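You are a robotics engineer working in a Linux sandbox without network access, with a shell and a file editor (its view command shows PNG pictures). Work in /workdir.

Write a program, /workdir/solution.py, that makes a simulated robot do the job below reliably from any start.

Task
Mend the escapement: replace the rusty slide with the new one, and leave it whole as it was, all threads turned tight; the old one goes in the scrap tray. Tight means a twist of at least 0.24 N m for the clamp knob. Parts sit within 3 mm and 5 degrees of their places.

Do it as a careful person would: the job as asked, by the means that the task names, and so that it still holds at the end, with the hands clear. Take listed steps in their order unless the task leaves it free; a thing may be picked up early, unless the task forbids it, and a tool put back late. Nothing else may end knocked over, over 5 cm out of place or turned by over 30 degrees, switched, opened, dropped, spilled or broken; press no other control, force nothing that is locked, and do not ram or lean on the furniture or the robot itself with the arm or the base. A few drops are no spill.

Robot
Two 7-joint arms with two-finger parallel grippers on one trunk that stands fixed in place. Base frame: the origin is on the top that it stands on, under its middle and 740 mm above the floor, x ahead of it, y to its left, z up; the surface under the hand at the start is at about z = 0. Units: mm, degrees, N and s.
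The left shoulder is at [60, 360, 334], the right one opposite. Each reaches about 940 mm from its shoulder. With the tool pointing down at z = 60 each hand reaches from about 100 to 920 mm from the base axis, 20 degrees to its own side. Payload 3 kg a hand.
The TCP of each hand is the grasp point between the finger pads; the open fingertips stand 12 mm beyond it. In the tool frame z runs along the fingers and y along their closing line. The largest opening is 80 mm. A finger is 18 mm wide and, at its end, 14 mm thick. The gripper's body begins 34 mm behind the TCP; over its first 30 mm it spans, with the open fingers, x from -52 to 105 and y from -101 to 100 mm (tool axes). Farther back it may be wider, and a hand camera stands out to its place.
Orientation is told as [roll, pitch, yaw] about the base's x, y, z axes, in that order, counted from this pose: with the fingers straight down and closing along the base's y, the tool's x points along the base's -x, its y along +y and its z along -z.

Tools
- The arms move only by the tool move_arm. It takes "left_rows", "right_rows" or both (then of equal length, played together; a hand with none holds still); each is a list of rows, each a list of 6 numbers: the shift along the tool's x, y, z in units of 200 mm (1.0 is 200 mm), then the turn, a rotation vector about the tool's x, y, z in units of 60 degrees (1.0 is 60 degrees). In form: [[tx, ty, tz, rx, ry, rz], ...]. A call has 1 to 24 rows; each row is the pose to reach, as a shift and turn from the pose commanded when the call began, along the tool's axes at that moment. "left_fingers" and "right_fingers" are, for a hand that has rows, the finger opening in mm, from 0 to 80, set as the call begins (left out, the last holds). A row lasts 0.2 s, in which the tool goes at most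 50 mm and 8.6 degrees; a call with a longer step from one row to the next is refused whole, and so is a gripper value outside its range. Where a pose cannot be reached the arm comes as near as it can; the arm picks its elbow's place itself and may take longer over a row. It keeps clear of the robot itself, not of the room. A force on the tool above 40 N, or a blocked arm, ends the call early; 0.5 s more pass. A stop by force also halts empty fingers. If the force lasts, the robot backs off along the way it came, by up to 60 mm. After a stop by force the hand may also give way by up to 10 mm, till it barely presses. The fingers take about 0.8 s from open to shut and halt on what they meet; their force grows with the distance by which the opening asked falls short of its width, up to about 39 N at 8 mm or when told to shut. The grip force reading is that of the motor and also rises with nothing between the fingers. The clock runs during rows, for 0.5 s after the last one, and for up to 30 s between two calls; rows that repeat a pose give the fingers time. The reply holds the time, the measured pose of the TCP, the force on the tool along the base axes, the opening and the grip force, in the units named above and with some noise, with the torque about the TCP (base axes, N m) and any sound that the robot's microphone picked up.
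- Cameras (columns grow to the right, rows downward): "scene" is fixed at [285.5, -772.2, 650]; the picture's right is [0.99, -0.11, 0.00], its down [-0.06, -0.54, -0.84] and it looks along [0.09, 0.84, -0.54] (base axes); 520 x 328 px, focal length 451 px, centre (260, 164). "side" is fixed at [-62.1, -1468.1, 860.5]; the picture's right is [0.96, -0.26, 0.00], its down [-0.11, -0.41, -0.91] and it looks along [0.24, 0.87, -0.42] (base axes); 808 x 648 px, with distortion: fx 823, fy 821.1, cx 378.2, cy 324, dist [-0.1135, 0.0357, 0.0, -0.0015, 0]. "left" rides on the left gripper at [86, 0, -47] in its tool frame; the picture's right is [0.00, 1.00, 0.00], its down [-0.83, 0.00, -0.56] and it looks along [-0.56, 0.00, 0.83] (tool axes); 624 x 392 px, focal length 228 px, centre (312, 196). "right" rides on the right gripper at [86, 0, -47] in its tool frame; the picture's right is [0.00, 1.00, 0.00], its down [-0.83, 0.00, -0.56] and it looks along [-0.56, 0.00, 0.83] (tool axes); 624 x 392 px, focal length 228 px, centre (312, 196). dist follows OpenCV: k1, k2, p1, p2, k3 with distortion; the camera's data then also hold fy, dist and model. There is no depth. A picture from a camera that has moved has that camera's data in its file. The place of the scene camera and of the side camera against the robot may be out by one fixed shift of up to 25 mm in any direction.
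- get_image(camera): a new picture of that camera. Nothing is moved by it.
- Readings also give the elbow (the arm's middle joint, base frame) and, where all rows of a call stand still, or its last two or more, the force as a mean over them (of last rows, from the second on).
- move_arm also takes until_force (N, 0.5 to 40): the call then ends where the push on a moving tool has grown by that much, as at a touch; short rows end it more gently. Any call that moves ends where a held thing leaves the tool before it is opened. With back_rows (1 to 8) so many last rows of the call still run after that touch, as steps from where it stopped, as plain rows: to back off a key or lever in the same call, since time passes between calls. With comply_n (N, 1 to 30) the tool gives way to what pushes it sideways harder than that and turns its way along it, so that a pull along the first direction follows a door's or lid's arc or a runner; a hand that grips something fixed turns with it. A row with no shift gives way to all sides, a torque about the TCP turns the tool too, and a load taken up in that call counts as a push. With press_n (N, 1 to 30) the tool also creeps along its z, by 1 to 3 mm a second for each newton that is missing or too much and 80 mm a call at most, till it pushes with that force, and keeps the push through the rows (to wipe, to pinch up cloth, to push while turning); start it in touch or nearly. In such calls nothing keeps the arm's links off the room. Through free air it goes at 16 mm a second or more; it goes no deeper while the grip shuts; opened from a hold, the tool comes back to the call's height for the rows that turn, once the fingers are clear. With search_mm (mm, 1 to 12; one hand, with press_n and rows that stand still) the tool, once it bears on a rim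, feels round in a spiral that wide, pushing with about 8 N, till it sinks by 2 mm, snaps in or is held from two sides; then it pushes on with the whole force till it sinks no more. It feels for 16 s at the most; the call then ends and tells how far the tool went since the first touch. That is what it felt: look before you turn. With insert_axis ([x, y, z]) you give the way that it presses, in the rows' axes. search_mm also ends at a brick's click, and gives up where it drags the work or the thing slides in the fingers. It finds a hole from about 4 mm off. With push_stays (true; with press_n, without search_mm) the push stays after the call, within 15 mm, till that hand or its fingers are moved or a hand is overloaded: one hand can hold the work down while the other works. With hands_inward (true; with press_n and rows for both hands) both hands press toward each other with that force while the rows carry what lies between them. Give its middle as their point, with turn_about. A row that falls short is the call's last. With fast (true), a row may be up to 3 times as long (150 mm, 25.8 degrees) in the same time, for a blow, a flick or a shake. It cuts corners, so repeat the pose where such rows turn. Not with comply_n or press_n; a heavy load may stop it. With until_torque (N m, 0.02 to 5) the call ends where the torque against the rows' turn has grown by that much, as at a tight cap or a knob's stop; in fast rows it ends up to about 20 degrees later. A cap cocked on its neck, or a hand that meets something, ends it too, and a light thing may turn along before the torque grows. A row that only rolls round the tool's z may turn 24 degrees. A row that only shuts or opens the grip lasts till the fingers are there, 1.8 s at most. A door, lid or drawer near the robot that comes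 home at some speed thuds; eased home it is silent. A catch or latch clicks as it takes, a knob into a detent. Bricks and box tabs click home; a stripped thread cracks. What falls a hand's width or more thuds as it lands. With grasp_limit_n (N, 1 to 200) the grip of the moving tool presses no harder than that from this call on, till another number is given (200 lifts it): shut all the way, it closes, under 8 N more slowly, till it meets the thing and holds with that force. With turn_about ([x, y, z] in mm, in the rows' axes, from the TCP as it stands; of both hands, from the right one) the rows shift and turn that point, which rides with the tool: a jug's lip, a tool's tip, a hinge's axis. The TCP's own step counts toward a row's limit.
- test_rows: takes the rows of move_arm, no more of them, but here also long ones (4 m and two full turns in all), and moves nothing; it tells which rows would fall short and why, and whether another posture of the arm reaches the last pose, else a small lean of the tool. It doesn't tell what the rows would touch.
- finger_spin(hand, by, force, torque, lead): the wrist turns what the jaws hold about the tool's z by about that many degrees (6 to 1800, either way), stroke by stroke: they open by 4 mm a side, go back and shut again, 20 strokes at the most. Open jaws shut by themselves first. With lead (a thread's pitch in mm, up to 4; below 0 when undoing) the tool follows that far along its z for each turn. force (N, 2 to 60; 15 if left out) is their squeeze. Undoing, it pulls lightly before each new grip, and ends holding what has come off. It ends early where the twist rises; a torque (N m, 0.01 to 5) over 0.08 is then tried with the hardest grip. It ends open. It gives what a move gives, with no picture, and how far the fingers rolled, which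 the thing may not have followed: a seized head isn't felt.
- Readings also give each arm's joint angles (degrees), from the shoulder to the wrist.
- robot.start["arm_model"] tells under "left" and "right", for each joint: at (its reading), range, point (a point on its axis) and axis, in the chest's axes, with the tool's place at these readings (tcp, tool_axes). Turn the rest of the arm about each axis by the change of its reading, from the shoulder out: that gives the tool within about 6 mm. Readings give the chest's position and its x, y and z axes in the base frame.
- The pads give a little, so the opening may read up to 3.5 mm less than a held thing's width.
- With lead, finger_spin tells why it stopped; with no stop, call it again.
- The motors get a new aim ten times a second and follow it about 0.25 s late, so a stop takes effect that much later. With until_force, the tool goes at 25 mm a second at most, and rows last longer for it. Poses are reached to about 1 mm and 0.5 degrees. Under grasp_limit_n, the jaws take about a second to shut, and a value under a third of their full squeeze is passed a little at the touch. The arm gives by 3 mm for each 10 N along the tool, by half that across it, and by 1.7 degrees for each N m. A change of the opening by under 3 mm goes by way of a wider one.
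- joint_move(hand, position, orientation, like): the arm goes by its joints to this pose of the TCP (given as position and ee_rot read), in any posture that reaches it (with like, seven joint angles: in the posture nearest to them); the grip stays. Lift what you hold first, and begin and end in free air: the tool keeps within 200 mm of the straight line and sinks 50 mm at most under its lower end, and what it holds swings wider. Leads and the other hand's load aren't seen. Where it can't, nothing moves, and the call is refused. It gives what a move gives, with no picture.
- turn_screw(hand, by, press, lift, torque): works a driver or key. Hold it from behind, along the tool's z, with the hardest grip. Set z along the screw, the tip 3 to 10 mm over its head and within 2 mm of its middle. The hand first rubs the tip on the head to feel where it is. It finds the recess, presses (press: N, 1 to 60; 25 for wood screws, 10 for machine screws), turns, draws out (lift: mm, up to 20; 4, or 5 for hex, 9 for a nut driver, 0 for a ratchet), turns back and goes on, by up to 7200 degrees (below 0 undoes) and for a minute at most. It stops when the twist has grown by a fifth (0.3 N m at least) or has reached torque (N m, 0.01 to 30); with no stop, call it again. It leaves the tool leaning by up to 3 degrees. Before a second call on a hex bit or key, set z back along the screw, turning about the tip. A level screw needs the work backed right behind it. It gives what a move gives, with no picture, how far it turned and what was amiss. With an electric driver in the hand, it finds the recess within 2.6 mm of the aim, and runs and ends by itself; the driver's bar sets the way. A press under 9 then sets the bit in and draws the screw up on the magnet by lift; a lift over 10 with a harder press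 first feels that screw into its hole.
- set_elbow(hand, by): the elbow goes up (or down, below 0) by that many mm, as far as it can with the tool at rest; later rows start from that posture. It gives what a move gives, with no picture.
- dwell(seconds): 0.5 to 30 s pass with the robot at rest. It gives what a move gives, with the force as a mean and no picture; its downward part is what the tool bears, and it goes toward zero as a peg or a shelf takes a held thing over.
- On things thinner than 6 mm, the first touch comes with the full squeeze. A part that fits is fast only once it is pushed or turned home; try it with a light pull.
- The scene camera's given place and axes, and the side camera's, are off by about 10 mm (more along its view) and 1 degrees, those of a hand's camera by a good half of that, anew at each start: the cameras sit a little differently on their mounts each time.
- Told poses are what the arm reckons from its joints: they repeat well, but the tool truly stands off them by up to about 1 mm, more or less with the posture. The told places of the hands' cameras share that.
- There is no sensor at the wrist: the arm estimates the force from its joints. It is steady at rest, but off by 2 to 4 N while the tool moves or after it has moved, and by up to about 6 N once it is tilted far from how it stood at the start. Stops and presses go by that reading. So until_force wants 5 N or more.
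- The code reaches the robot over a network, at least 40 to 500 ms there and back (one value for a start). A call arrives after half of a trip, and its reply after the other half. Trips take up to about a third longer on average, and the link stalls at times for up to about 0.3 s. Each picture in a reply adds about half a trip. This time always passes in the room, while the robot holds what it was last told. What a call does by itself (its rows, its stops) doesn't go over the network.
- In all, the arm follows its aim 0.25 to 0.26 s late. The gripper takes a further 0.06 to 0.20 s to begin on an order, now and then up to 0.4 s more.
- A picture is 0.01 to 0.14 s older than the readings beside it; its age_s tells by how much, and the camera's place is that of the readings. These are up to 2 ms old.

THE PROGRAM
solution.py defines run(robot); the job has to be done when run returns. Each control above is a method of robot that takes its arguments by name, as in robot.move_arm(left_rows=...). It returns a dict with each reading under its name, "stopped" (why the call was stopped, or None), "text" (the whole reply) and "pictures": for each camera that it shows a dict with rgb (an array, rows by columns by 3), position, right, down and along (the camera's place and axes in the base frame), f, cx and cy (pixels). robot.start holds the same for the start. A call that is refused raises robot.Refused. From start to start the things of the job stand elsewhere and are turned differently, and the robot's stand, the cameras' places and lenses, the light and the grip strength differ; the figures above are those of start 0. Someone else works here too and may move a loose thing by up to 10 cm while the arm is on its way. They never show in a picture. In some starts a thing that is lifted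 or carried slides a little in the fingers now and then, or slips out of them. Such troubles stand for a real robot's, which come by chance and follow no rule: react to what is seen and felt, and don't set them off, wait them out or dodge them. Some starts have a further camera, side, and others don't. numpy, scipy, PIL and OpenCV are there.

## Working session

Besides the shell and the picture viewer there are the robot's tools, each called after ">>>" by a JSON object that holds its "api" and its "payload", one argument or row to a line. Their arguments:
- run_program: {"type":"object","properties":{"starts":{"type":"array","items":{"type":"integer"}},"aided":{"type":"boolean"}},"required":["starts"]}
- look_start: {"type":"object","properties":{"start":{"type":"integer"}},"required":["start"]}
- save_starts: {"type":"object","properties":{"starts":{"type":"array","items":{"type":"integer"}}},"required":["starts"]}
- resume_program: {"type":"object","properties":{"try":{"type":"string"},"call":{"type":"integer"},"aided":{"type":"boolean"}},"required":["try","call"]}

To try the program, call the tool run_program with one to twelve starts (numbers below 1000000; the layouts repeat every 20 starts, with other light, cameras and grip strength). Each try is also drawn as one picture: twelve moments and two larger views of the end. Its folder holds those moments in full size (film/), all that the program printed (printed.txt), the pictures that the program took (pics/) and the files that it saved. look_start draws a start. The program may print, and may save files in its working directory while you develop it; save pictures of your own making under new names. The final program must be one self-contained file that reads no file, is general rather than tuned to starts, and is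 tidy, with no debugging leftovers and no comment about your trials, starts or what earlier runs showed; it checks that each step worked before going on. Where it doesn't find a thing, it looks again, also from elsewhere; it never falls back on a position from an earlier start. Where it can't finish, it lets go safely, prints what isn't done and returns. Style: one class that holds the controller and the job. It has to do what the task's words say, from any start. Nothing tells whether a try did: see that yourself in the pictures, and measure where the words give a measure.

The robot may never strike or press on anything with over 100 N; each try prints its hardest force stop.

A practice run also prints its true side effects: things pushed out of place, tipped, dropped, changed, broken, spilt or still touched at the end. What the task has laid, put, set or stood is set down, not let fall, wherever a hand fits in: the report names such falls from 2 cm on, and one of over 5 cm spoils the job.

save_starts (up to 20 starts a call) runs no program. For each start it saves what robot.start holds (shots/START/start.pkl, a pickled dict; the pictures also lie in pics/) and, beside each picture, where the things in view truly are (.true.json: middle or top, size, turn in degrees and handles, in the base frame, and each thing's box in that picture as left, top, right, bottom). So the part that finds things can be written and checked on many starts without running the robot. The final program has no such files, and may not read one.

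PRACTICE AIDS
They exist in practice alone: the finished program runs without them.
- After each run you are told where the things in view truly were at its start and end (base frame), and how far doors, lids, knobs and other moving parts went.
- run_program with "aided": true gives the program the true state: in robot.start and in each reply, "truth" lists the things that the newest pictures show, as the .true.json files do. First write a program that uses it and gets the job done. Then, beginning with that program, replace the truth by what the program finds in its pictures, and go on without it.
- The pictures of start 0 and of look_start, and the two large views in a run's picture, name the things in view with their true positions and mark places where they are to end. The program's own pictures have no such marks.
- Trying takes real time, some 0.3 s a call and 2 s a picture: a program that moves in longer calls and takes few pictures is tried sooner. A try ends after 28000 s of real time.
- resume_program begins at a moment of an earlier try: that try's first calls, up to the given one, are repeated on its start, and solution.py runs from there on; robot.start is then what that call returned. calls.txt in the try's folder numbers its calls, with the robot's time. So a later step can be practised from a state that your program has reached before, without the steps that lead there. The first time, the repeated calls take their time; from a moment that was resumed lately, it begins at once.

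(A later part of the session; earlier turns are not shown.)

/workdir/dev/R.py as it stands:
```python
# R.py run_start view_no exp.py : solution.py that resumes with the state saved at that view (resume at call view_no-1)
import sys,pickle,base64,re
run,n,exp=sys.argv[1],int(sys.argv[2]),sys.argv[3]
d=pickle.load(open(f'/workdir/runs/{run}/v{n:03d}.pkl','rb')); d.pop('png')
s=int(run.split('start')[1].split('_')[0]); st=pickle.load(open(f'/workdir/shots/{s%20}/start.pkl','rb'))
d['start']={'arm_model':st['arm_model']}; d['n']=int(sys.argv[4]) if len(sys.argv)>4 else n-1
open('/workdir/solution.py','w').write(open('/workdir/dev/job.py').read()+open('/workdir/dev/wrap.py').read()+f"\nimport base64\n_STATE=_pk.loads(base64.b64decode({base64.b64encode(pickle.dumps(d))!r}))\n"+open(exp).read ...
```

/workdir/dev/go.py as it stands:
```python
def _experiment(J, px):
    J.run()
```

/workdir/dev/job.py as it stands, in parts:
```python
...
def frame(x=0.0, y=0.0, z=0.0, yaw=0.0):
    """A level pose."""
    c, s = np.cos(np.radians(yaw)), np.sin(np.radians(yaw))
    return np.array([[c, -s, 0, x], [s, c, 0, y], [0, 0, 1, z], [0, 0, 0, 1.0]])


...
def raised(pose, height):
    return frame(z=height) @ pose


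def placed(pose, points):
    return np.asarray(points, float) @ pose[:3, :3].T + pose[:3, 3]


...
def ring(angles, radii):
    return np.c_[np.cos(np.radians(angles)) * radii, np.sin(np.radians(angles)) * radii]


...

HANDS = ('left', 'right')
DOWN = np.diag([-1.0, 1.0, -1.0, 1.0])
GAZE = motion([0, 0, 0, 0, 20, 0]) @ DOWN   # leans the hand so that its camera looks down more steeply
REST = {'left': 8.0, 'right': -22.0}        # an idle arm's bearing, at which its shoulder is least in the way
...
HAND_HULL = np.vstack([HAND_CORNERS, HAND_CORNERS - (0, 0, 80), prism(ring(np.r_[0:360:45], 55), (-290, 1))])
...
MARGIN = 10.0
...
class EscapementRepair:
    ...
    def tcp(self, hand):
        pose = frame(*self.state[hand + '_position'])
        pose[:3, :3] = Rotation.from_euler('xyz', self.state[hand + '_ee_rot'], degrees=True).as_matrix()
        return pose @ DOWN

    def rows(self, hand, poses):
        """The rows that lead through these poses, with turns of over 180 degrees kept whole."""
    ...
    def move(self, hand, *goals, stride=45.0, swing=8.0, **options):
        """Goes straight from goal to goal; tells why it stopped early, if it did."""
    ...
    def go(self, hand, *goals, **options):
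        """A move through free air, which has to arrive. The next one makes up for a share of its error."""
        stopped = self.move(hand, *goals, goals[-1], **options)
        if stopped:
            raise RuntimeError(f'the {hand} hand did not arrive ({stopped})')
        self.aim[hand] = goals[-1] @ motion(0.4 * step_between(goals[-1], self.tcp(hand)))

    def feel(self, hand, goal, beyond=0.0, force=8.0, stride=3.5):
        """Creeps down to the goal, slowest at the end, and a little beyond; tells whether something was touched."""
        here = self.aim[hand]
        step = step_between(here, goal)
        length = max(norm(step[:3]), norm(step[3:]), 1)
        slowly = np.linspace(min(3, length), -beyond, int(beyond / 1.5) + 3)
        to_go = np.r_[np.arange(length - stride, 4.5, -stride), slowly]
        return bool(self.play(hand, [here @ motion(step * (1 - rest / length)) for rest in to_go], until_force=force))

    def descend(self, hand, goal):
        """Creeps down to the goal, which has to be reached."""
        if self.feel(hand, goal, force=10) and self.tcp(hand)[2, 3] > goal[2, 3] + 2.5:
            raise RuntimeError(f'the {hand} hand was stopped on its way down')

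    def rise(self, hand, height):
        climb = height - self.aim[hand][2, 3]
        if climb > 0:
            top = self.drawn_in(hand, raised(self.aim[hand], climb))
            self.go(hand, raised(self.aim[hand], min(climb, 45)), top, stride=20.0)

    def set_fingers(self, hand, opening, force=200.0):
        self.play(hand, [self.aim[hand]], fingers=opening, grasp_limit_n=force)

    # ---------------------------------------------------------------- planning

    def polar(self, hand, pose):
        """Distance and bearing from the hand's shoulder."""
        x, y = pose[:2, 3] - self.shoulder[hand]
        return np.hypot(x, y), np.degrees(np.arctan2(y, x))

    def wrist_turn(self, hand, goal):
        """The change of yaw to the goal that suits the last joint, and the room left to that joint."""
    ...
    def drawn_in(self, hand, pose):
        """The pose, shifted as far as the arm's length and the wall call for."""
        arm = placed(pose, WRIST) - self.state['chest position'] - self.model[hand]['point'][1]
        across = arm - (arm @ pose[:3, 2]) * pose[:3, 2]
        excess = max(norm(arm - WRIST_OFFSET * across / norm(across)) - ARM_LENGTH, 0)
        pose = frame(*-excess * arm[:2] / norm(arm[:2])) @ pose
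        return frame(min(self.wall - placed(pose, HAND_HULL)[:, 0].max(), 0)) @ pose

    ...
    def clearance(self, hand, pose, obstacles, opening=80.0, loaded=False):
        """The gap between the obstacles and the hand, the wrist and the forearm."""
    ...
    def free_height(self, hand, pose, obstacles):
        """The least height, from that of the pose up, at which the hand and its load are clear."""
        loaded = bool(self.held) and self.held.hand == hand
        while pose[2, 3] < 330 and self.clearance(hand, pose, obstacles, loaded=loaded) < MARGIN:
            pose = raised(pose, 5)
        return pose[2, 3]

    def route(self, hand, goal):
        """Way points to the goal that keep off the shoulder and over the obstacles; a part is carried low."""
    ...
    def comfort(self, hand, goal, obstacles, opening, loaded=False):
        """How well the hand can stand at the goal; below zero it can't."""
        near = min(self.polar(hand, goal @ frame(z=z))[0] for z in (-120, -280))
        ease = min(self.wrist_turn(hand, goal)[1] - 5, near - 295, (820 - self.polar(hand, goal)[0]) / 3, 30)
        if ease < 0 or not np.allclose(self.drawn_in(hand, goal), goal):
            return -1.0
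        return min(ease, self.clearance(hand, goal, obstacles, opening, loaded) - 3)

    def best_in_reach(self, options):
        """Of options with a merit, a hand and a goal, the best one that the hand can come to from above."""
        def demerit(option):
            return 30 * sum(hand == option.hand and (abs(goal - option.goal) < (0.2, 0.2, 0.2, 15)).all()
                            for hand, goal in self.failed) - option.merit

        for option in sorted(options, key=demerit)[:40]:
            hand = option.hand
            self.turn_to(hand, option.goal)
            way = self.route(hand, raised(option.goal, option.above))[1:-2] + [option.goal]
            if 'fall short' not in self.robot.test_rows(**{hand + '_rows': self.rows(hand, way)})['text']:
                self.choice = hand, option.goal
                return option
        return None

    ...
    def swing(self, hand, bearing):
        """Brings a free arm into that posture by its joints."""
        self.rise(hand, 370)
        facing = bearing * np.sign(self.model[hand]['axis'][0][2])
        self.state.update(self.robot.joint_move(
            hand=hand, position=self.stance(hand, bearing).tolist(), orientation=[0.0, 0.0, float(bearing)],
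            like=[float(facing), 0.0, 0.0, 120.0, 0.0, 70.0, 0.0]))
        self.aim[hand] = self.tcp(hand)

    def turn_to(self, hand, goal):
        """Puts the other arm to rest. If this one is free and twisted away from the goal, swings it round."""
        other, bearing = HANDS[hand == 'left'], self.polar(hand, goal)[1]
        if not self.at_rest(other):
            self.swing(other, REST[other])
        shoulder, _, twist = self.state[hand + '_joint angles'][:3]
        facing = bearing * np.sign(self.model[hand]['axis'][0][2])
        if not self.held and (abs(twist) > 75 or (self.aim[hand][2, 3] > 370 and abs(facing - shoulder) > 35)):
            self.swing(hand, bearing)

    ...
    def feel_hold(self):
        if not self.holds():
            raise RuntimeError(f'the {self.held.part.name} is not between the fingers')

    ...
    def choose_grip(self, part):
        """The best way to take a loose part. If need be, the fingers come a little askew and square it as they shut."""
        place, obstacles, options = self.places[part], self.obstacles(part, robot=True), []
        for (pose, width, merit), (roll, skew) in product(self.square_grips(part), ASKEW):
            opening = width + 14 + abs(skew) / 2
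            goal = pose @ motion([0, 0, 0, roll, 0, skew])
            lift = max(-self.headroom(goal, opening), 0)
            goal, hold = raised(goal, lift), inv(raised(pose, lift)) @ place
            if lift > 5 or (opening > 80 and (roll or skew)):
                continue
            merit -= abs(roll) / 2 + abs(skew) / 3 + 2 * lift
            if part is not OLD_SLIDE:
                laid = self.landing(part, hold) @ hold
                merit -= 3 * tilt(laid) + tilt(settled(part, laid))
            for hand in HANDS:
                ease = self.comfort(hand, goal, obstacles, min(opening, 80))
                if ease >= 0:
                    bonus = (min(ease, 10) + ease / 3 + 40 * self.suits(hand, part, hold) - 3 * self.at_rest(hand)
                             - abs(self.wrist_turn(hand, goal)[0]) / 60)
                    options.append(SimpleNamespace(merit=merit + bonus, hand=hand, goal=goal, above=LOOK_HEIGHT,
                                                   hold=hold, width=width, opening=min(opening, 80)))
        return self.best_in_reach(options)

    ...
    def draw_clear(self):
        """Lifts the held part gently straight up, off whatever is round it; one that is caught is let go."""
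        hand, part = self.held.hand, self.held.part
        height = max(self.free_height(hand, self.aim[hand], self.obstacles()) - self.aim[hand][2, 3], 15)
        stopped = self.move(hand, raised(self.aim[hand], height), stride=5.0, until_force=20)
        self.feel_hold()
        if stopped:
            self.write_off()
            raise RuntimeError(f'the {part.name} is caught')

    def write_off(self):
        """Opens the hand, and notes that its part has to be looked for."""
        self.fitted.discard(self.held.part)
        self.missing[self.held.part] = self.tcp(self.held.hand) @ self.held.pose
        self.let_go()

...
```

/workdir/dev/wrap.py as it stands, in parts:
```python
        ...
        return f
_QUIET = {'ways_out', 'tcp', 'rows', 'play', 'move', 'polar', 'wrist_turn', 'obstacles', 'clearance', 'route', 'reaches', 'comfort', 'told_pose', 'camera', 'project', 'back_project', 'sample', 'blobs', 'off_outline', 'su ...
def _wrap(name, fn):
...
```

View /workdir/runs/037_start114/film.png

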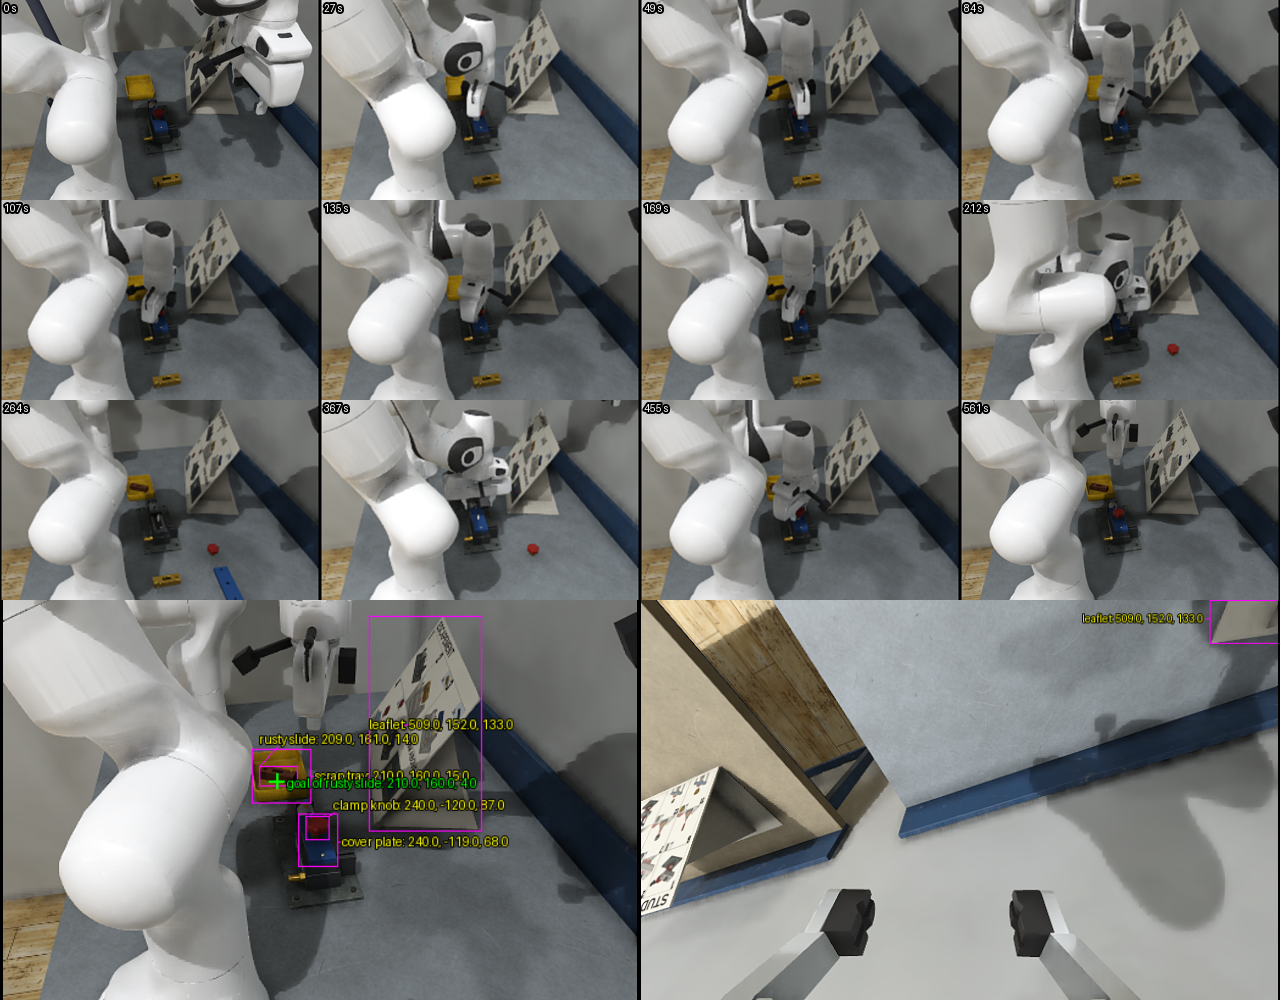

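```bash
cd /workdir; W=330 dev/L 037 119 176 246 | grep -v '> grip_knob\|> best_in\|< best_in\|> travel\| test '| sed 's/ j \[[^]]*\]//' | cut -c1-210 | head -60; echo; W=300 dev/L 037 110 268 282 | cut -c1-260; echo; W=170 dev/S 037 130 | grep -B3 -A2 '!!'
```

```text
 176 #106 L 1 {gl: 200,f: 50.0} [289.3,-19.5,99.4] [-0.1,0.1,-29.3] F [-0.2,1.2,-1.0] Tz 0.0 op 50.1 0.1 
 178 #107 L 8 [289,-20,98.8] [-0.1,0.1,149.9] F [0.2,-0.4,-1.9] Tz 0.05 op 50.1 0.1 
 178 < see_knob [79.59,-0.28]
 180 #109 L 2 [289.1,-19.8,98.8] [0,0,150.0] F [-0.3,-0.4,-1.4] Tz 0.08 op 50.1 0.1 
 182 #110 L 1 {gl: 200,f: 0.0} [289.3,-19.6,98.8] [0,0,150.1] F [-0.3,-0.5,-0.8] Tz 0.09 op 35.0 41.2 
 182 < grip_knob [79.59,-120.28]
 184 #111 L 8 [290.1,-19.9,99.3] [0,0.1,-29.5] F [-0.1,-4.2,-1.0] Tz 0.01 op 35.0 41.1 
 184 > knob_is_free 
 185 #112 L 1 [290.1,-19.9,99.3] [0,0.1,-29.5] F [2,-7.9,-11.6] Tz 0.02 op 35.0 40.4 
 186 #113 L 1 [290.1,-19.9,99.3] [0,0.1,-29.5] F [0.3,-4.2,-1.0] Tz 0.02 op 35.0 40.7 
 186 < knob_is_free False
 188 #114 L 1 {gl: 200,f: 50.0} [290.1,-19.9,99.3] [0,0.1,-29.3] F [0.2,0.3,-0.5] Tz 0.03 op 50.1 0.1 
 190 #115 L 8 [290,-19.5,99.2] [0,-0.1,149.7] F [0.1,0.3,-1.0] Tz 0.05 op 50.1 0.0 
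 190 < see_knob [80.56,1.45]
 192 #117 L 2 [289.8,-19.6,99.7] [0,-0.2,151.7] F [0.4,0.8,-0.4] Tz 0.0 op 50.1 0.1 
 193 #118 L 1 {gl: 200,f: 0.0} [289.8,-19.9,99.7] [0,-0.2,151.7] F [0.8,-0.3,-0.6] Tz 0.03 op 35.0 41.7 
 193 < grip_knob [80.56,-118.55]
 196 #119 L 8 [289.8,-19.4,100.0] [0,-0.1,-28.1] F [-0.5,0.9,-1.4] Tz 0.03 op 35.0 40.9 
 196 > knob_is_free 
 197 #120 L 1 [289.9,-19.4,104.3] [0,-0.1,-28.2] F [0,-0.3,-2.9] Tz 0.03 op 35.0 40.7 
 197 < knob_is_free True
 197 > draw_clear 
 198 #121 L 5 {'until_force': 20} [289.5,-19.8,111.7] [0,-0.1,-28.2] F [0,0.2,-0.5] Tz 0.01 op 34.5 41.0 STOP r 5 (left hand): force
 198 > write_off 
 200 #122 L 1 {gl: 200,f: 50.0} [289.5,-19.8,111.6] [0,-0.1,-28.2] F [0.4,0.1,-0.8] Tz 0.01 op 49.5 0.1 
 200 !! raised in draw_clear RuntimeError('the clamp knob is caught')
 200 > recover 
 201 #123 L 4 [289.4,-19,150.1] [0,-0.1,-28.2] F [-0.3,-0.2,-1.1] Tz -0.03 op 49.5 0.1 
 201 > locate clamp knob 
 201 > overview left 340 100 
 204 #124 L 13 {f: 80.0} [340.4,9.9,380.3] [-0.2,20,0.0] F [-0.5,0,-1.8] Tz 0.02 op 79.6 0.1 
 207 #126 L 8 {f: 80.0} [339.7,99.8,379.8] [0.2,20.1,0.2] F [1.2,-0.4,-3.1] Tz 0.0 op 79.6 0.1 
 210 #128 L 8 {f: 80.0} [339.7,189.9,380.1] [0.2,20.1,0.2] F [1.1,-1.9,-2.4] Tz -0.08 op 79.6 0.0 
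 210 < overview [view127,view125,view129]
 210 > refresh_places [view127,view125,view129] 
 210 > spot scrap tray [view127,view125,view129] 
 210 < spot <259.8 258.5 0.0|0.0 0.0 90.2>
 210 > spot new slide [view127,view125,view129] 
 210 < spot <138.5 -100.4 0.0|0.0 0.0 22.7>
 210 > spot clamp knob [view127,view125,view129] [50,50,50,50,50..] 
 210 < spot <280.4 -27.6 86.4|31.0 19.4 93.2>
 210 > close_views left [291.9,-20.4,104.9] 
 216 #131 L 13 {f: 80.0} [422,-20.7,240.5] [-0.1,20.1,0.0] F [0.1,-0.4,-1.9] Tz 0.06 op 79.6 0.0 
 219 #134 L 8 {f: 80.0} [324.5,35.9,239.8] [-0.1,20,0.0] F [3,-0.8,-1.1] Tz -0.06 op 79.6 0.0 
 222 #137 L 8 {f: 80.0} [324.3,-77,239.6] [-0.1,20,0.0] F [0.9,-0.1,-2.9] Tz 0.0 op 79.6 0.0 
 222 < close_views [view132,view135,view138]
 222 > spot clamp knob [view132,view135,view138] [50,50,50,50,50..] {'grain': 0.7}
 222 < spot <291.2 -21.4 81.2|-3.4 3.1 92.9>
 222 < LOCATED clamp knob seat TRUE [[290,-20,95.0],92,0]
 222 > unscrew_knob 
 222 > come_to_knob 
 229 #139 L 17 {f: 50.0} [289.9,-19.4,121.7] [0,0.1,-89.6] F [-0.2,0,0.5] Tz -0.01 op 49.5 0.1 
 229 < see_knob [80.10,1.98]
 232 #141 L 8 {'until_force': 10} [290.1,-19.6,99.2] [0,0.1,-89.6] F [1.3,-0.9,-0.6] Tz 0.08 op 49.5 0.0 
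 234 #142 L 6 [289.7,-18.8,99.1] [0,0.3,149.8] F [0.1,-0.2,-1.4] Tz 0.05 op 49.5 0.1 
 234 < see_knob [80.52,2.03]
 236 #144 L 2 [289.8,-18.9,99.3] [0,0.2,152.3] F [1,-0.9,-0.4] Tz 0.11 op 49.5 0.0 
 238 #145 L 1 {gl: 200,f: 0.0} [289.4,-19.7,100.3] [0,0.3,152.3] F [-0.3,-0.2,0.9] Tz 0.05 op 34.8 40.6 
 238 < grip_knob [80.52,-117.97]
 239 #146 L 8 [289.3,-20.1,100.4] [0.1,-0.1,-114.3] F [1.4,1.1,-1.4] Tz 0.0 op 34.8 41.0 STOP r 6 (left hand): the force on the tool passed its limit at 40 N (the readings are from after the 

 270 #151 R 13 {'until_force': 20} [239.9,29.8,129.0] [0,0,90.1] F [0.2,0,-1.6] Tz -0.11 op 23.7 40.9 j [65,3,0,151,0,26,-25] 
 270 > carry_over 
 270 > best_in_reach 
 270 #152 test right every row is in reach
 270 < best_in_reach {merit=38.49 hand=right goal=<208.6 308.4 25.7|0.0 0.0 150.0 v>}
 270 > travel right <208.6 308.4 70.7|0.0 0.0 150.0 v> 
 276 #153 R 21 [209.2,308.6,71.5] [-0.2,-0.1,150.1] F [-0.2,-0.5,-1.7] Tz -0.2 op 23.7 41.1 j [47,51,36,92,-37,49,-52] 
 276 < carry_over <208.6 308.4 4.0|0.0 0.0 150.0>
 276 > look_again right scrap tray 
 276 > spot scrap tray [view154] 
 276 < spot <208.0 310.2 0.0|0.0 0.0 91.0>
 276 > put_down <208.0 310.2 4.0|0.0 0.0 151.0> 
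 276 < hold True <0.2 0.4 -21.5|0.3 0.3 -179.9>
 278 #156 R 2 [209.8,309,60.8] [-0.2,-0.1,150.1] F [-0.1,0.5,-1.3] Tz -0.16 op 23.7 41.2 j [48,52,35,92,-38,48,-52] 
 278 !! raised in put_down RuntimeError('the right hand did not arrive (out of reach)')
 278 > recover 
 278 > draw_clear 
 280 #157 R 3 {'until_force': 20} [209,309.4,75.6] [-0.2,-0.1,150.1] F [-0.5,-0.5,-0.6] Tz 0.0 op 23.7 41.1 j [43,53,41,92,-43,52,-49] 
 280 > set_aside 
 280 > carry_over 546 
 280 > best_in_reach 546 
 280 #158 test right every row is in reach
 280 < best_in_reach {merit=-295.38 hand=right goal=<480.1 -59.5 21.6|0.0 0.3 -179.8 v>}
 280 > travel right <480.1 -59.5 66.6|0.0 0.3 -179.8 v> 

 248 < hold True <0.5 0.0 -19.0|0.1 -0.4 -0.4>
 256 > lift_off cover plate 
 288 #139 R 17 [421.2,-21.8,59.3] [0.1,0.1,90.1] F [-1.6,0.1,-0.8] Tz -0.14 op 0.0 27.1 j [49,22,-5,137,6,21,-51] STOP r 14 (right hand): the held thing left the tool
 288 !! raised in travel ('the right hand did not arrive (r 14 (right hand): the held thing left the tool
 323 < LOCATED cover plate <442.2 -5.0 0.0|0.0 0.0 -99.1> TRUE [[443,-5,5.0],-99,180]
 323 > lift_off rusty slide 
 340 #162 R 13 {'until_force': 20} [239.1,29.4,128.4] [-0.1,-0.1,89.6] F [-0.3,-0.8,-2.2] Tz -0.11 op 0.0 27.5 j [54,3,11,151,-1,26,-23] STOP r 13 (right hand): the held 
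 340 !! raised in draw_clear ('the rusty slide is not between the fingers')
 370 < LOCATED rusty slide seat TRUE [[240,31,52.0],-90,0]
 370 > lift_off rusty slide 
 392 < carry_over <212.2 311.2 4.0|0.0 0.0 149.8>
 392 < hold True <2.2 0.2 -22.0|-0.1 0.5 -179.8>
 403 !! raised in put_down ('the right hand did not arrive (out of reach)')
 444 < LOCATED rusty slide <203.0 302.9 17.8|-90.0 0.0 -29.9> TRUE [[210,311,14.0],-30,0]
 457 < choose_grip {merit=29.71 hand=left goal=<196.6 -136.6 17.0|0.0 0.0 122.2 v> hold=<0.0 0.0 -17.0|0.0 0.0 0.0> width=24
--
 512 < choose_grip {merit=39.02 hand=right goal=<442.2 -5.0 13.5|0.0 0.0 80.9 v> hold=<0.0 -0.0 -13.5|0.0 0.0 180.0> width=42
 531 > insert 63 
 534 #246 R 14 [270.4,23.8,120.3] [-0.1,-0.1,88.5] F [-0.2,-1.1,-0.5] Tz -0.04 op 0.0 27.5 j [52,6,9,150,-2,25,-26] STOP r 12 (right hand): the held thing left the tool
 534 !! raised in travel ('the right hand did not arrive (r 12 (right hand): the held thing left the tool
 563 < LOCATED cover plate <344.5 7.8 0.0|0.0 0.0 -96.6> TRUE [[345,8,5.0],-96,180]
 609 !! raised in pick_up ('the cover plate was hemmed in')
 644 < LOCATED cover plate <473.6 -5.7 0.0|0.0 0.0 -49.2> TRUE [[345,8,5.0],-96,180]
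 657 < choose_grip {merit=-6.78 hand=right goal=<475.5 -7.9 15.9|0.0 -20.0 130.8 v> hold=<-2.7 0.0 -15.9|0.0 -20.0 180.0> width=42
--
 691 < choose_grip {merit=49.50 hand=right goal=<509.5 -58.8 13.5|0.0 0.0 89.9 v> hold=<-0.0 0.0 -13.5|0.0 0.0 180.0> width=42
 709 > insert 63 
 713 #321 R 21 [377.3,-14.5,70.7] [0.1,-0.1,89.6] F [-0.9,0.1,-1.3] Tz 0.01 op 0.0 27.1 j [68,19,-18,142,17,21,-54] STOP r 12 (right hand): the held thing left the tool
 713 !! raised in travel ('the right hand did not arrive (r 12 (right hand): the held thing left the tool
 747 < LOCATED cover plate <445.3 -40.8 0.0|0.0 0.0 -94.7> TRUE [[447,-41,5.0],-95,180]
 747 < choose_grip {merit=36.42 hand=right goal=<445.3 -40.8 13.5|0.0 0.0 105.3 v> hold=<-0.0 0.0 -13.5|0.0 0.0 180.0> width=42
 768 > insert 63 
 771 #349 R 17 [374.8,-16.6,70.7] [-0.3,-0.2,99.9] F [-0.1,-1.2,-0.6] Tz -0.05 op 0.0 27.2 j [67,18,-17,143,16,20,-64] STOP r 8 (right hand): the held thing left the tool
 771 !! raised in travel ('the right hand did not arrive (r 8 (right hand): the held thing left the tool
 805 < LOCATED cover plate <439.9 -42.0 0.0|0.0 0.0 -75.3> TRUE [[441,-42,5.0],-75,180]
 818 < choose_grip {merit=37.37 hand=left goal=<439.9 -42.0 13.5|0.0 0.0 -75.3 v> hold=<0.0 0.0 -13.5|0.0 0.0 0.0> width=42
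 837 > insert 63 
 839 #380 L 19 [419.9,-36.9,114.9] [0.3,0,-77.9] F [1.5,-0.6,1.2] Tz 0.09 op 0.0 27.5 j [46,18,2,130,-2,31,-29] STOP r 7 (left hand): the held thing left the tool
 839 !! raised in travel ('the left hand did not arrive (r 7 (left hand): the held thing left the tool
 869 < LOCATED cover plate <446.4 -43.5 4.8|15.9 -0.1 -77.7> TRUE [[445,-43,5.0],-76,180]
 869 < choose_grip {merit=35.51 hand=left goal=<442.8 -44.3 17.8|5.9 0.0 -77.7 v> hold=<0.0 0.0 -13.5|0.0 -0.1 0.0> width=42
 889 > insert 63 
 892 #407 L 18 [386.5,-24,95.7] [4.6,-0.2,-81.3] F [-0.1,-0.5,-1.1] Tz -0.07 op 0.0 27.5 j [42,17,6,138,-15,23,-19] STOP r 8 (left hand): the held thing left the tool
 892 !! raised in travel ('the left hand did not arrive (r 8 (left hand): the held thing left the tool
 922 < LOCATED cover plate <414.1 -59.0 1.4|13.7 -0.4 -80.4> TRUE [[414,-58,5.0],-79,180]
 922 < choose_grip {merit=32.39 hand=left goal=<410.9 -59.5 16.2|3.7 0.0 -80.3 v> hold=<0.0 -0.4 -15.2|0.0 -0.4 -0.0> width=42
```

```bash
cd /workdir; W=400 dev/L 037 119 234 250 | grep -v '> grip_knob\|> best_in\|< best_in\|> travel\| test '| sed 's/ j \[[^]]*\]//' | cut -c1-330 | head -30; grep -n '#121 \|#146 ' runs/037_start119/log.txt | cut -c1-30,150-500; echo; W=300 dev/L 037 130 388 404 | cut -c1-260; sed -n '/^ 278 *#156/p' runs/037_start110/log.txt | cut -c1-600
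```

```text
 234 #142 L 6 [289.7,-18.8,99.1] [0,0.3,149.8] F [0.1,-0.2,-1.4] Tz 0.05 op 49.5 0.1 
 234 < see_knob [80.52,2.03]
 236 #144 L 2 [289.8,-18.9,99.3] [0,0.2,152.3] F [1,-0.9,-0.4] Tz 0.11 op 49.5 0.0 
 238 #145 L 1 {gl: 200,f: 0.0} [289.4,-19.7,100.3] [0,0.3,152.3] F [-0.3,-0.2,0.9] Tz 0.05 op 34.8 40.6 
 238 < grip_knob [80.52,-117.97]
 239 #146 L 8 [289.3,-20.1,100.4] [0.1,-0.1,-114.3] F [1.4,1.1,-1.4] Tz 0.0 op 34.8 41.0 STOP r 6 (left hand): the force on the tool passed its limit at 40 N (the readings are from after the 
 239 > knob_is_free 
 240 #147 L 1 [289.6,-20,104.4] [0.1,-0.1,-114.2] F [0.7,0.4,-3.1] Tz -0.01 op 34.8 40.3 
 240 < knob_is_free True
 240 > draw_clear 
 242 #148 L 5 {'until_force': 20} [289.6,-19.8,124.8] [0.1,-0.1,-114.2] F [1.4,0.4,-2.8] Tz 0.02 op 34.8 40.8 
 242 > set_aside 
 242 > carry_over 642 
 247 #150 L 15 [450.7,-30,64.2] [0.2,-0.1,-179.6] F [0.1,-1.2,-2.3] Tz -0.05 op 34.8 40.3 
 247 < carry_over <450.0 -30.0 0.0|0.0 0.0 -179.6>
 247 > put_down <450.0 -30.0 0.0|0.0 0.0 -179.6> 
 247 < hold True <-1.9 0.4 -19.3|-0.3 0.0 -30.8>
 249 #152 L 2 [448.2,-29.9,41.0] [-0.2,-0.2,-179.6] F [0.3,-0.7,-0.6] Tz 0.1 op 34.1 37.8 
284:  198   #121 L 5 {'until_f2] STOP stopped in row 5 (left hand): the force on the tool changed by as much as was asked; the commanded pose now li 
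380:  239  #146 L 8  [289.3, - row 6 (left hand): the force on the tool passed its limit at 40 N (the readings are from after the  

 392 #186 R 21 [211.9,311.3,70.5] [-0.1,0.1,149.8] F [-0.8,-1.2,-2.9] Tz -0.05 op 23.6 34.8 j [48,52,36,91,-37,49,-52] 
 392 < carry_over <212.2 311.2 4.0|0.0 0.0 149.8>
 392 > look_again right scrap tray 
 392 > put_down <208.0 310.0 4.0|0.0 0.0 150.1> 
 392 < hold True <2.2 0.2 -22.0|-0.1 0.5 -179.8>
 396 #189 R 2 [209.8,309.4,48.3] [0.2,0.5,150.3] F [0.2,0.2,-3.7] Tz -0.01 op 23.6 34.7 j [49,54,34,91,-38,48,-52] 
 399 #190 R 13 {'until_force': 7} [210.3,309.5,25.9] [-0.1,0.1,150.2] F [-0.6,-0.8,-3.7] Tz -0.06 op 23.6 35.2 j [50,56,33,90,-39,46,-51] STOP r 12 (right hand): force
 399 > write_off 
 400 #191 R 1 {gl: 200,f: 38.0} [210.3,309.7,26.1] [0.2,0.4,150.2] F [-0.8,-0.2,-1.6] Tz -0.1 op 37.7 0.0 j [50,56,33,90,-39,47,-51] 
 403 #192 R 7 [209.5,309.6,65.3] [0,0.5,150.2] F [-0.5,-1.3,-2.1] Tz -0.14 op 37.7 0.1 j [26,83,76,88,-83,77,-38] 
 403 !! raised in put_down RuntimeError('the right hand did not arrive (out of reach)')
 403 > recover 
```

```bash
cd /workdir; ls runs/037_start110/v14*.pkl runs/037_start110/v15*.pkl | tr '\n' ' '; cat > dev/e11.py <<'EOF'
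def _experiment(J, px):
    h = 'right'
    J.fitted = set(); J.held = None
    print(J.state['left_joint angles'])
    for yaw in range(60, 331, 30):
        out = []
        for x, y in ((210, 290), (210, 310), (195, 290), (195, 310), (180, 290), (180, 310), (165, 290)):
            goal = frame(x, y, 25.7, yaw) @ DOWN
            way = J.route(h, raised(goal, 45))[1:-2] + [raised(goal, 45), goal, raised(goal, 85)]
            try: t = px._r.test_rows(right_rows=J.rows(h, way))['text']
            except Exception as e: t = 'fall short ' + str(e)
            out.append('ok ' if 'fall short' not in t else t.split('(row')[1][:0] + ('A' if 'other arm' in t else 'X') + t.split('short by ')[1].split('.')[0].ljust(2) if 'short by' in t else '?  ')
        print(yaw, out)
EOF
cd dev && python3 R.py 037_start110 147 e11.py 2>&1 | tail -1
```

```text
runs/037_start110/v141.pkl runs/037_start110/v146.pkl runs/037_start110/v154.pkl runs/037_start110/v155.pkl FileNotFoundError: [Errno 2] No such file or directory: '/workdir/runs/037_start110/v147.pkl'
```

```bash
cd /workdir/dev && python3 R.py 037_start110 146 e11.py 2>&1 | tail -1
```

```text
(no output)
```

>>> {"api": "resume_program", "payload": {
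  "try": "037_start110",
  "call": 151,
  "aided": true
}}

```text
start 110: the program ran to its end; ended at 289 s after 70 calls; force stops 0; side effects: esc slide old is still touched; picture: runs/039_start110/film.png
truly, at the start (base frame, mm): new slide middle [196.0, -137.0, 10.0], turned 143.0 degrees; cover plate middle [240.0, 30.0, 68.0], turned -90.0 degrees; clamp knob middle [240.0, 30.0, 87.0], turned -90.0 degrees; rusty slide middle [240.0, 30.0, 52.0], turned -90.0 degrees; scrap tray top [210.0, 310.0, 4.0], turned -90.0 degrees; leaflet middle [484.0, 296.0, 133.0], turned -95.0 degrees
truly, at the end (base frame, mm): new slide middle [196.0, -137.0, 10.0], turned 143.0 degrees; cover plate middle [361.0, -179.0, 5.0], turned -90.0 degrees; clamp knob middle [391.0, -60.0, 15.0], turned -60.0 degrees; rusty slide middle [240.0, 29.0, 117.0], turned -90.0 degrees; scrap tray top [210.0, 310.0, 4.0], turned -90.0 degrees; scrap tray middle [210.0, 310.0, 15.0], turned -90.0 degrees; leaflet middle [484.0, 296.0, 133.0], turned -95.0 degrees
[-8.3, -21.7, 0.2, 124.0, 0.1, 77.9, 0.1]
60 ['A13', 'A24', 'A28', 'A12', 'A7 ', 'A24', 'A10']
90 ['X47', 'A12', 'A8 ', 'A24', 'A19', 'A36', 'A8 ']
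120 ['ok ', 'A12', 'X36', 'A24', 'A10', 'A24', 'A10']
150 ['ok ', 'ok ', 'X36', 'A12', 'A10', 'A24', 'A10']
180 ['ok ', 'ok ', 'X36', 'A9 ', 'A10', 'A18', 'A19']
210 ['X47', 'X47', 'X47', 'A9 ', 'A17', 'A18', 'A9 ']
240 ['A14', 'A21', 'A5 ', 'A11', 'A23', 'A29', 'A25']
270 ['X7 ', 'A6 ', 'A6 ', 'A22', 'A22', 'A18', 'A8 ']
300 ['X33', 'X13', 'X33', 'X13', 'A12', 'A19', 'A4 ']
330 ['A22', 'A8 ', 'A28', 'A15', 'A7 ', 'A16', 'A14']
t 0 calls 145
```

```bash
cd /workdir/dev && cp job.py job_v6.py && cat ed.py && python3 - <<'EOF'
s=open('job.py').read()
def sub(a,b):
    global s
    assert s.count(a)==1,(s.count(a),a)
    s=s.replace(a,b)
sub('''    def rise(self, hand, height):
        climb = height - self.aim[hand][2, 3]
        if climb > 0:
            top = self.drawn_in(hand, raised(self.aim[hand], climb))
            self.go(hand, raised(self.aim[hand], min(climb, 45)), top, stride=20.0)
''','''    def rise(self, hand, height):
        """Goes straight up; where the robot's own body is in the way, the rest of the climb veers aside."""
        climb = height - self.aim[hand][2, 3]
        top = self.drawn_in(hand, raised(self.aim[hand], climb))
        if climb > 0 and self.move(hand, raised(self.aim[hand], min(climb, 45)), top, top, stride=20.0):
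            obstacles = self.obstacles()
            tops = (self.drawn_in(hand, frame(*aside) @ top)
                    for far in (50, 130) for aside in ring([0, 60, -60, 120, -120], far))
            tops = (pose for pose in tops if self.clearance(hand, pose, obstacles) > MARGIN)
            self.go(hand, next((pose for pose in tops if self.in_reach(hand, [pose])), top), stride=20.0)
''')
sub('''        near = min(self.polar(hand, goal @ frame(z=z))[0] for z in (-120, -280))
        ease = min(self.wrist_turn(hand, goal)[1] - 5, near - 295, (820 - self.polar(hand, goal)[0]) / 3, 30)
''','''        own, other = (min(self.polar(side, goal @ frame(z=z))[0] for z in (-120, -280)) for side in (hand, OTHER[hand]))
        ease = min(self.wrist_turn(hand, goal)[1] - 5, own - 295, (other - 140) / 3,
                   (820 - self.polar(hand, goal)[0]) / 3, 30)
''')
sub('''HANDS = ('left', 'right')
''','''HANDS = ('left', 'right')
OTHER = {'left': 'right', 'right': 'left'}
''')
sub('''    def best_in_reach(self, options):''','''    def in_reach(self, hand, poses):
        return 'fall short' not in self.robot.test_rows(**{hand + '_rows': self.rows(hand, poses)})['text']

    def best_in_reach(self, options):''')
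sub('''            way = self.route(hand, raised(option.goal, option.above))[1:-2] + [option.goal]
            if 'fall short' not in self.robot.test_rows(**{hand + '_rows': self.rows(hand, way)})['text']:
''','''            if self.in_reach(hand, self.route(hand, raised(option.goal, option.above))[1:-2] + [option.goal]):
''')
sub('''        """Brings a free arm into that posture by its joints."""
        self.rise(hand, 370)
''','''        """Brings a free arm into that posture by its joints, drawn in so that its sweep misses the wall."""
        self.rise(hand, 370)
        sweep = norm(placed(self.aim[hand], HAND_HULL)[:, :2] - self.shoulder[hand], axis=1).max()
        excess = self.shoulder[hand][0] + sweep - self.wall
        if excess > 0:
            self.go(hand, frame(*ring([self.polar(hand, self.aim[hand])[1]], -excess)[0]) @ self.aim[hand])
''')
sub('''            like=[float(facing), 0.0, 0.0, 120.0, 0.0, 70.0, 0.0]))
        self.aim[hand] = self.tcp(hand)
''','''            like=[float(facing), 0.0, 0.0, 120.0, 0.0, 70.0, 0.0]))
        self.aim[hand] = self.tcp(hand)
        if self.state['stopped']:
            raise RuntimeError(f'the {hand} arm was stopped in its swing')
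''')
sub('''        other, bearing = HANDS[hand == 'left'], self.polar(hand, goal)[1]''','''        other, bearing = OTHER[hand], self.polar(hand, goal)[1]''')
sub('''        height = max(self.free_height(hand, self.aim[hand], self.obstacles()) - self.aim[hand][2, 3], 15)
        stopped = self.move(hand, raised(self.aim[hand], height), stride=5.0, until_force=20)
        self.feel_hold()
        if stopped:
            self.write_off()
            raise RuntimeError(f'the {part.name} is caught')
''','''        here = self.aim[hand]
        top = raised(here, max(self.free_height(hand, here, self.obstacles()) - here[2, 3], 15))
        for _ in range(2):
            stopped = self.move(hand, top, stride=5.0, until_force=20)
            self.feel_hold()
            if not stopped or self.stalled:
                return
        self.write_off()
        raise RuntimeError(f'the {part.name} is caught')
''')
sub('''            for hand in HANDS:
                self.rise(hand, 150)
            if self.stalled:
                hand, middle = self.stalled, self.seat.get('right', frame(350))
                self.move(hand, *self.route(hand, frame(*(middle - self.aim[hand])[:2, 3]) @ self.aim[hand]))
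                self.swing(hand, self.polar(hand, middle)[1])
''','''            for hand in HANDS:
                self.attempt(self.rise, hand, 150)
            if self.stalled:
                hand, middle = self.stalled, self.seat.get('right', frame(350))
                self.move(hand, *self.route(hand, frame(*(middle - self.aim[hand])[:2, 3]) @ self.aim[hand]))
                self.swing(hand, self.polar(hand, middle)[1])
''')
sub('''        for hand in HANDS:
            self.rise(hand, 300)

    def attempt(self, step):
        try:
            step()
''','''        for hand in HANDS:
            self.attempt(self.rise, hand, 300)

    def attempt(self, step, *arguments):
        try:
            step(*arguments)
''')
open('job.py','w').write(s)
EOF
sed -i "s/_QUIET = {'ways_out',/_QUIET = {'in_reach', 'ways_out',/" wrap.py; python3 unused.py; awk 'length>120' job.py
python3 R.py 037_start112 184 go.py
```

```text
"""tiny edit helper"""
P='/workdir/dev/job.py'
s=open(P).read()
def rep(a,b,new):
    global s
    i=s.index(a); j=s.index(b,i); s=s[:i]+new+s[j:]
def sub(a,new,n=1):
    global s
    assert s.count(a)==n,(a,s.count(a)); s=s.replace(a,new)
def save(): open(P,'w').write(s); compile(s,P,'exec')
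[] 1316
```

>>> {"api": "resume_program", "payload": {
  "try": "037_start112",
  "call": 183,
  "aided": true
}}

```text
start 112: the program ran to its end; ended at 593 s after 170 calls; force stops 1, the hardest at 40 N; side effects: none; picture: runs/040_start112/film.png
truly, at the start (base frame, mm): new slide middle [188.0, -239.0, 10.0], turned 158.0 degrees; cover plate middle [240.0, 30.0, 68.0], turned -90.0 degrees; clamp knob middle [240.0, 30.0, 87.0], turned -90.0 degrees; scrap tray top [210.0, 310.0, 4.0], turned -90.0 degrees; leaflet middle [483.0, 292.0, 133.0], turned -81.0 degrees; scrap tray middle [210.0, 310.0, 15.0], turned -90.0 degrees
truly, at the end (base frame, mm): new slide middle [240.0, 30.0, 52.0], turned -90.0 degrees; cover plate middle [240.0, 30.0, 68.0], turned -90.0 degrees; clamp knob middle [240.0, 30.0, 87.0], turned -1.0 degrees; rusty slide middle [210.0, 310.0, 14.0], turned -30.0 degrees; scrap tray top [210.0, 310.0, 4.0], turned -90.0 degrees; scrap tray middle [210.0, 310.0, 15.0], turned -90.0 degrees; leaflet middle [483.0, 292.0, 133.0], turned -81.0 degrees
The escapement is mended.
t 593.4 calls 353
```

```bash
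cd /workdir; W=170 dev/S 040 112; W=300 dev/L 040 112 318 332 | cut -c1-220 | head -30; grep -n 'passed its limit' -B6 runs/040_start112/log.txt | sed 's/  */ /g' | cut -c1-250
```

```text
 322 < carry_over <240.0 -180.0 0.0|0.0 0.0 -0.3>
 322 < hold True <11.4 0.1 -21.5|0.2 23.8 -0.1>
 331 < choose_grip {merit=52.11 hand=left goal=<241.0 -180.0 17.0|0.0 0.0 -0.6 v> hold=<0.0 0.0 -17.0|0.0 0.0 -0.0> width=24
 345 > insert 42 
 349 < hold True <-0.3 0.2 -16.1|0.3 -0.3 -0.1>
 358 #208 L 2 {'press_n': 10,'search_mm': 4} [240.3,28.9,61.4] [-0.3,0.4,-90.2] F [0.3,-0.4,-1.0] Tz 0.09 op 23.8 40.9 j [81,11,-16,158,15,12,-40] STOP r 2 (left hand): t
 370 < choose_grip {merit=44.64 hand=right goal=<450.6 -28.0 13.5|0.0 0.0 89.4 v> hold=<0.0 -0.0 -13.5|0.0 0.0 180.0> width=42
 387 > insert 63 
 391 < hold True <-0.8 0.3 -16.3|-0.3 -0.4 179.8>
 410 < choose_grip {merit=47.31 hand=left goal=<328.9 -150.2 19.0|0.0 0.0 -0.9 v> hold=<-0.0 0.0 -19.0|0.0 0.0 0.0> width=36
 426 > insert 80.00 
 431 < hold True <-0.2 -0.0 -19.4|0.1 -0.7 -0.5>
 438 > finish 
 322 #185 L 6 [217.3,-179.6,61.1] [0.2,-20.1,-0.5] F [-1,0.1,-0.4] Tz 0.1 op 24.0 40.9 j [122,40,-42,126,14,22,74] 
 322 < carry_over <240.0 -180.0 0.0|0.0 0.0 -0.3>
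 322 > put_down <240.0 -180.0 0.0|0.0 0.0 -0.3> 
 322 < hold True <11.4 0.1 -21.5|0.2 23.8 -0.1>
 324 #187 L 2 [220.8,-180.6,36.7] [0,-23.6,-0.1] F [0.3,0.3,0.0] Tz 0.06 op 24.0 41.2 j [119,42,-39,125,5,19,83] 
 326 #188 L 7 {'until_force': 7} [220.7,-180.2,17.7] [0,-23.6,-0.1] F [-1.5,0.1,1.2] Tz 0.21 op 24.0 40.9 j [118,45,-37,124,6,17,83] 
 326 > write_off 
 328 #189 L 1 {gl: 200,f: 38.0} [220.7,-180.2,17.6] [0,-23.6,-0.1] F [-1.5,0.1,2.9] Tz 0.19 op 37.9 0.1 j [118,45,-37,124,6,17,83] 
 329 #190 L 6 [220.3,-179.8,88.0] [0,-23.6,-0.1] F [-0.6,-0.7,2.0] Tz 0.15 op 37.9 0.0 j [124,36,-45,128,2,24,83] 
 329 #191 test left every row is in reach
 331 #192 L 4 [271.3,-180.4,100.6] [0,-24,-0.1] F [-1.3,-0.5,2.4] Tz 0.13 op 37.9 0.0 j [118,35,-45,126,1,23,79] 
 331 > look_again left new slide 
 331 > fit_in new slide 
 331 > pick_up new slide 
 331 > choose_grip new slide 
 331 > best_in_reach 83 
 331 #194 test left every row is in reach
 331 < best_in_reach {merit=52.11 hand=left goal=<241.0 -180.0 17.0|0.0 0.0 -0.6 v> hold=<0.0 0.0 -17.0|0.0 0.0 -0.0> width=24 opening=38.00}
 331 < choose_grip {merit=52.11 hand=left goal=<241.0 -180.0 17.0|0.0 0.0 -0.6 v> hold=<0.0 0.0 -17.0|0.0 0.0 -0.0> width=24 opening=38.00}
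 331 > travel left <241.0 -180.0 102.0|0.0 0.0 -0.6 v> {'fingers': 38.0}
54- 349 truth [('new s', [240.0, 30.0, 116.0], -90.0, 0), ('cover', [451.0, -29.0, 5.0], -90.0, 0), ('clamp', [327.0, -150.0, 15.0], 119.0, 0), ('scrap', [210.0, 310.0, 15.0], -90.0, 0)]
55- 349 fit new slide [view204] <240.1 29.8 106.2|-0.0 -0.0 -90.2> -> [<240.3 30.1 107.1|0.2 -0.3 -90.3>,0.83] 0.1s
56- 349 < hold True <-0.3 0.2 -16.1|0.3 -0.3 -0.1>
57- 351 #205 L 3 [240.3, 28.9, 111.1] [0.0, 0.0, -90.2] F [-0.5, -0.9, -1.6] Tz 0.06 op 23.8 40.4 j [79, 0, -18, 160, 0, 20, -29] 
58- 352 #206 L 2 [240.3, 28.6, 106.2] [-0.4, 0.4, -90.2] F [0.1, -0.6, -2.7] Tz 0.07 op 23.8 40.8 j [79, 1, -17, 160, 1, 20, -29] 
59- 356 #207 L 19 {'until_force': 8.0} [240.6, 29.1, 69.6] [-0.4, 0.4, -90.2] F [-0.5, -1.1, -2.8] Tz 0.13 op 23.8 40.2 j [82, 9, -18, 159, 12, 13, -38] STOP stopped in row 17 (left hand): the force on the tool changed by as much as was asked; the co
60: 358 #208 L 2 {'press_n': 10, 'search_mm': 4} [240.3, 28.9, 61.4] [-0.3, 0.4, -90.2] F [0.3, -0.4, -1.0] Tz 0.09 op 23.8 40.9 j [81, 11, -16, 158, 15, 12, -40] STOP stopped in row 2 (left hand): the force on the tool passed its limit at 40 N (the 
```

```bash
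cd /workdir; dev/mk
```

```text
(no output)
```

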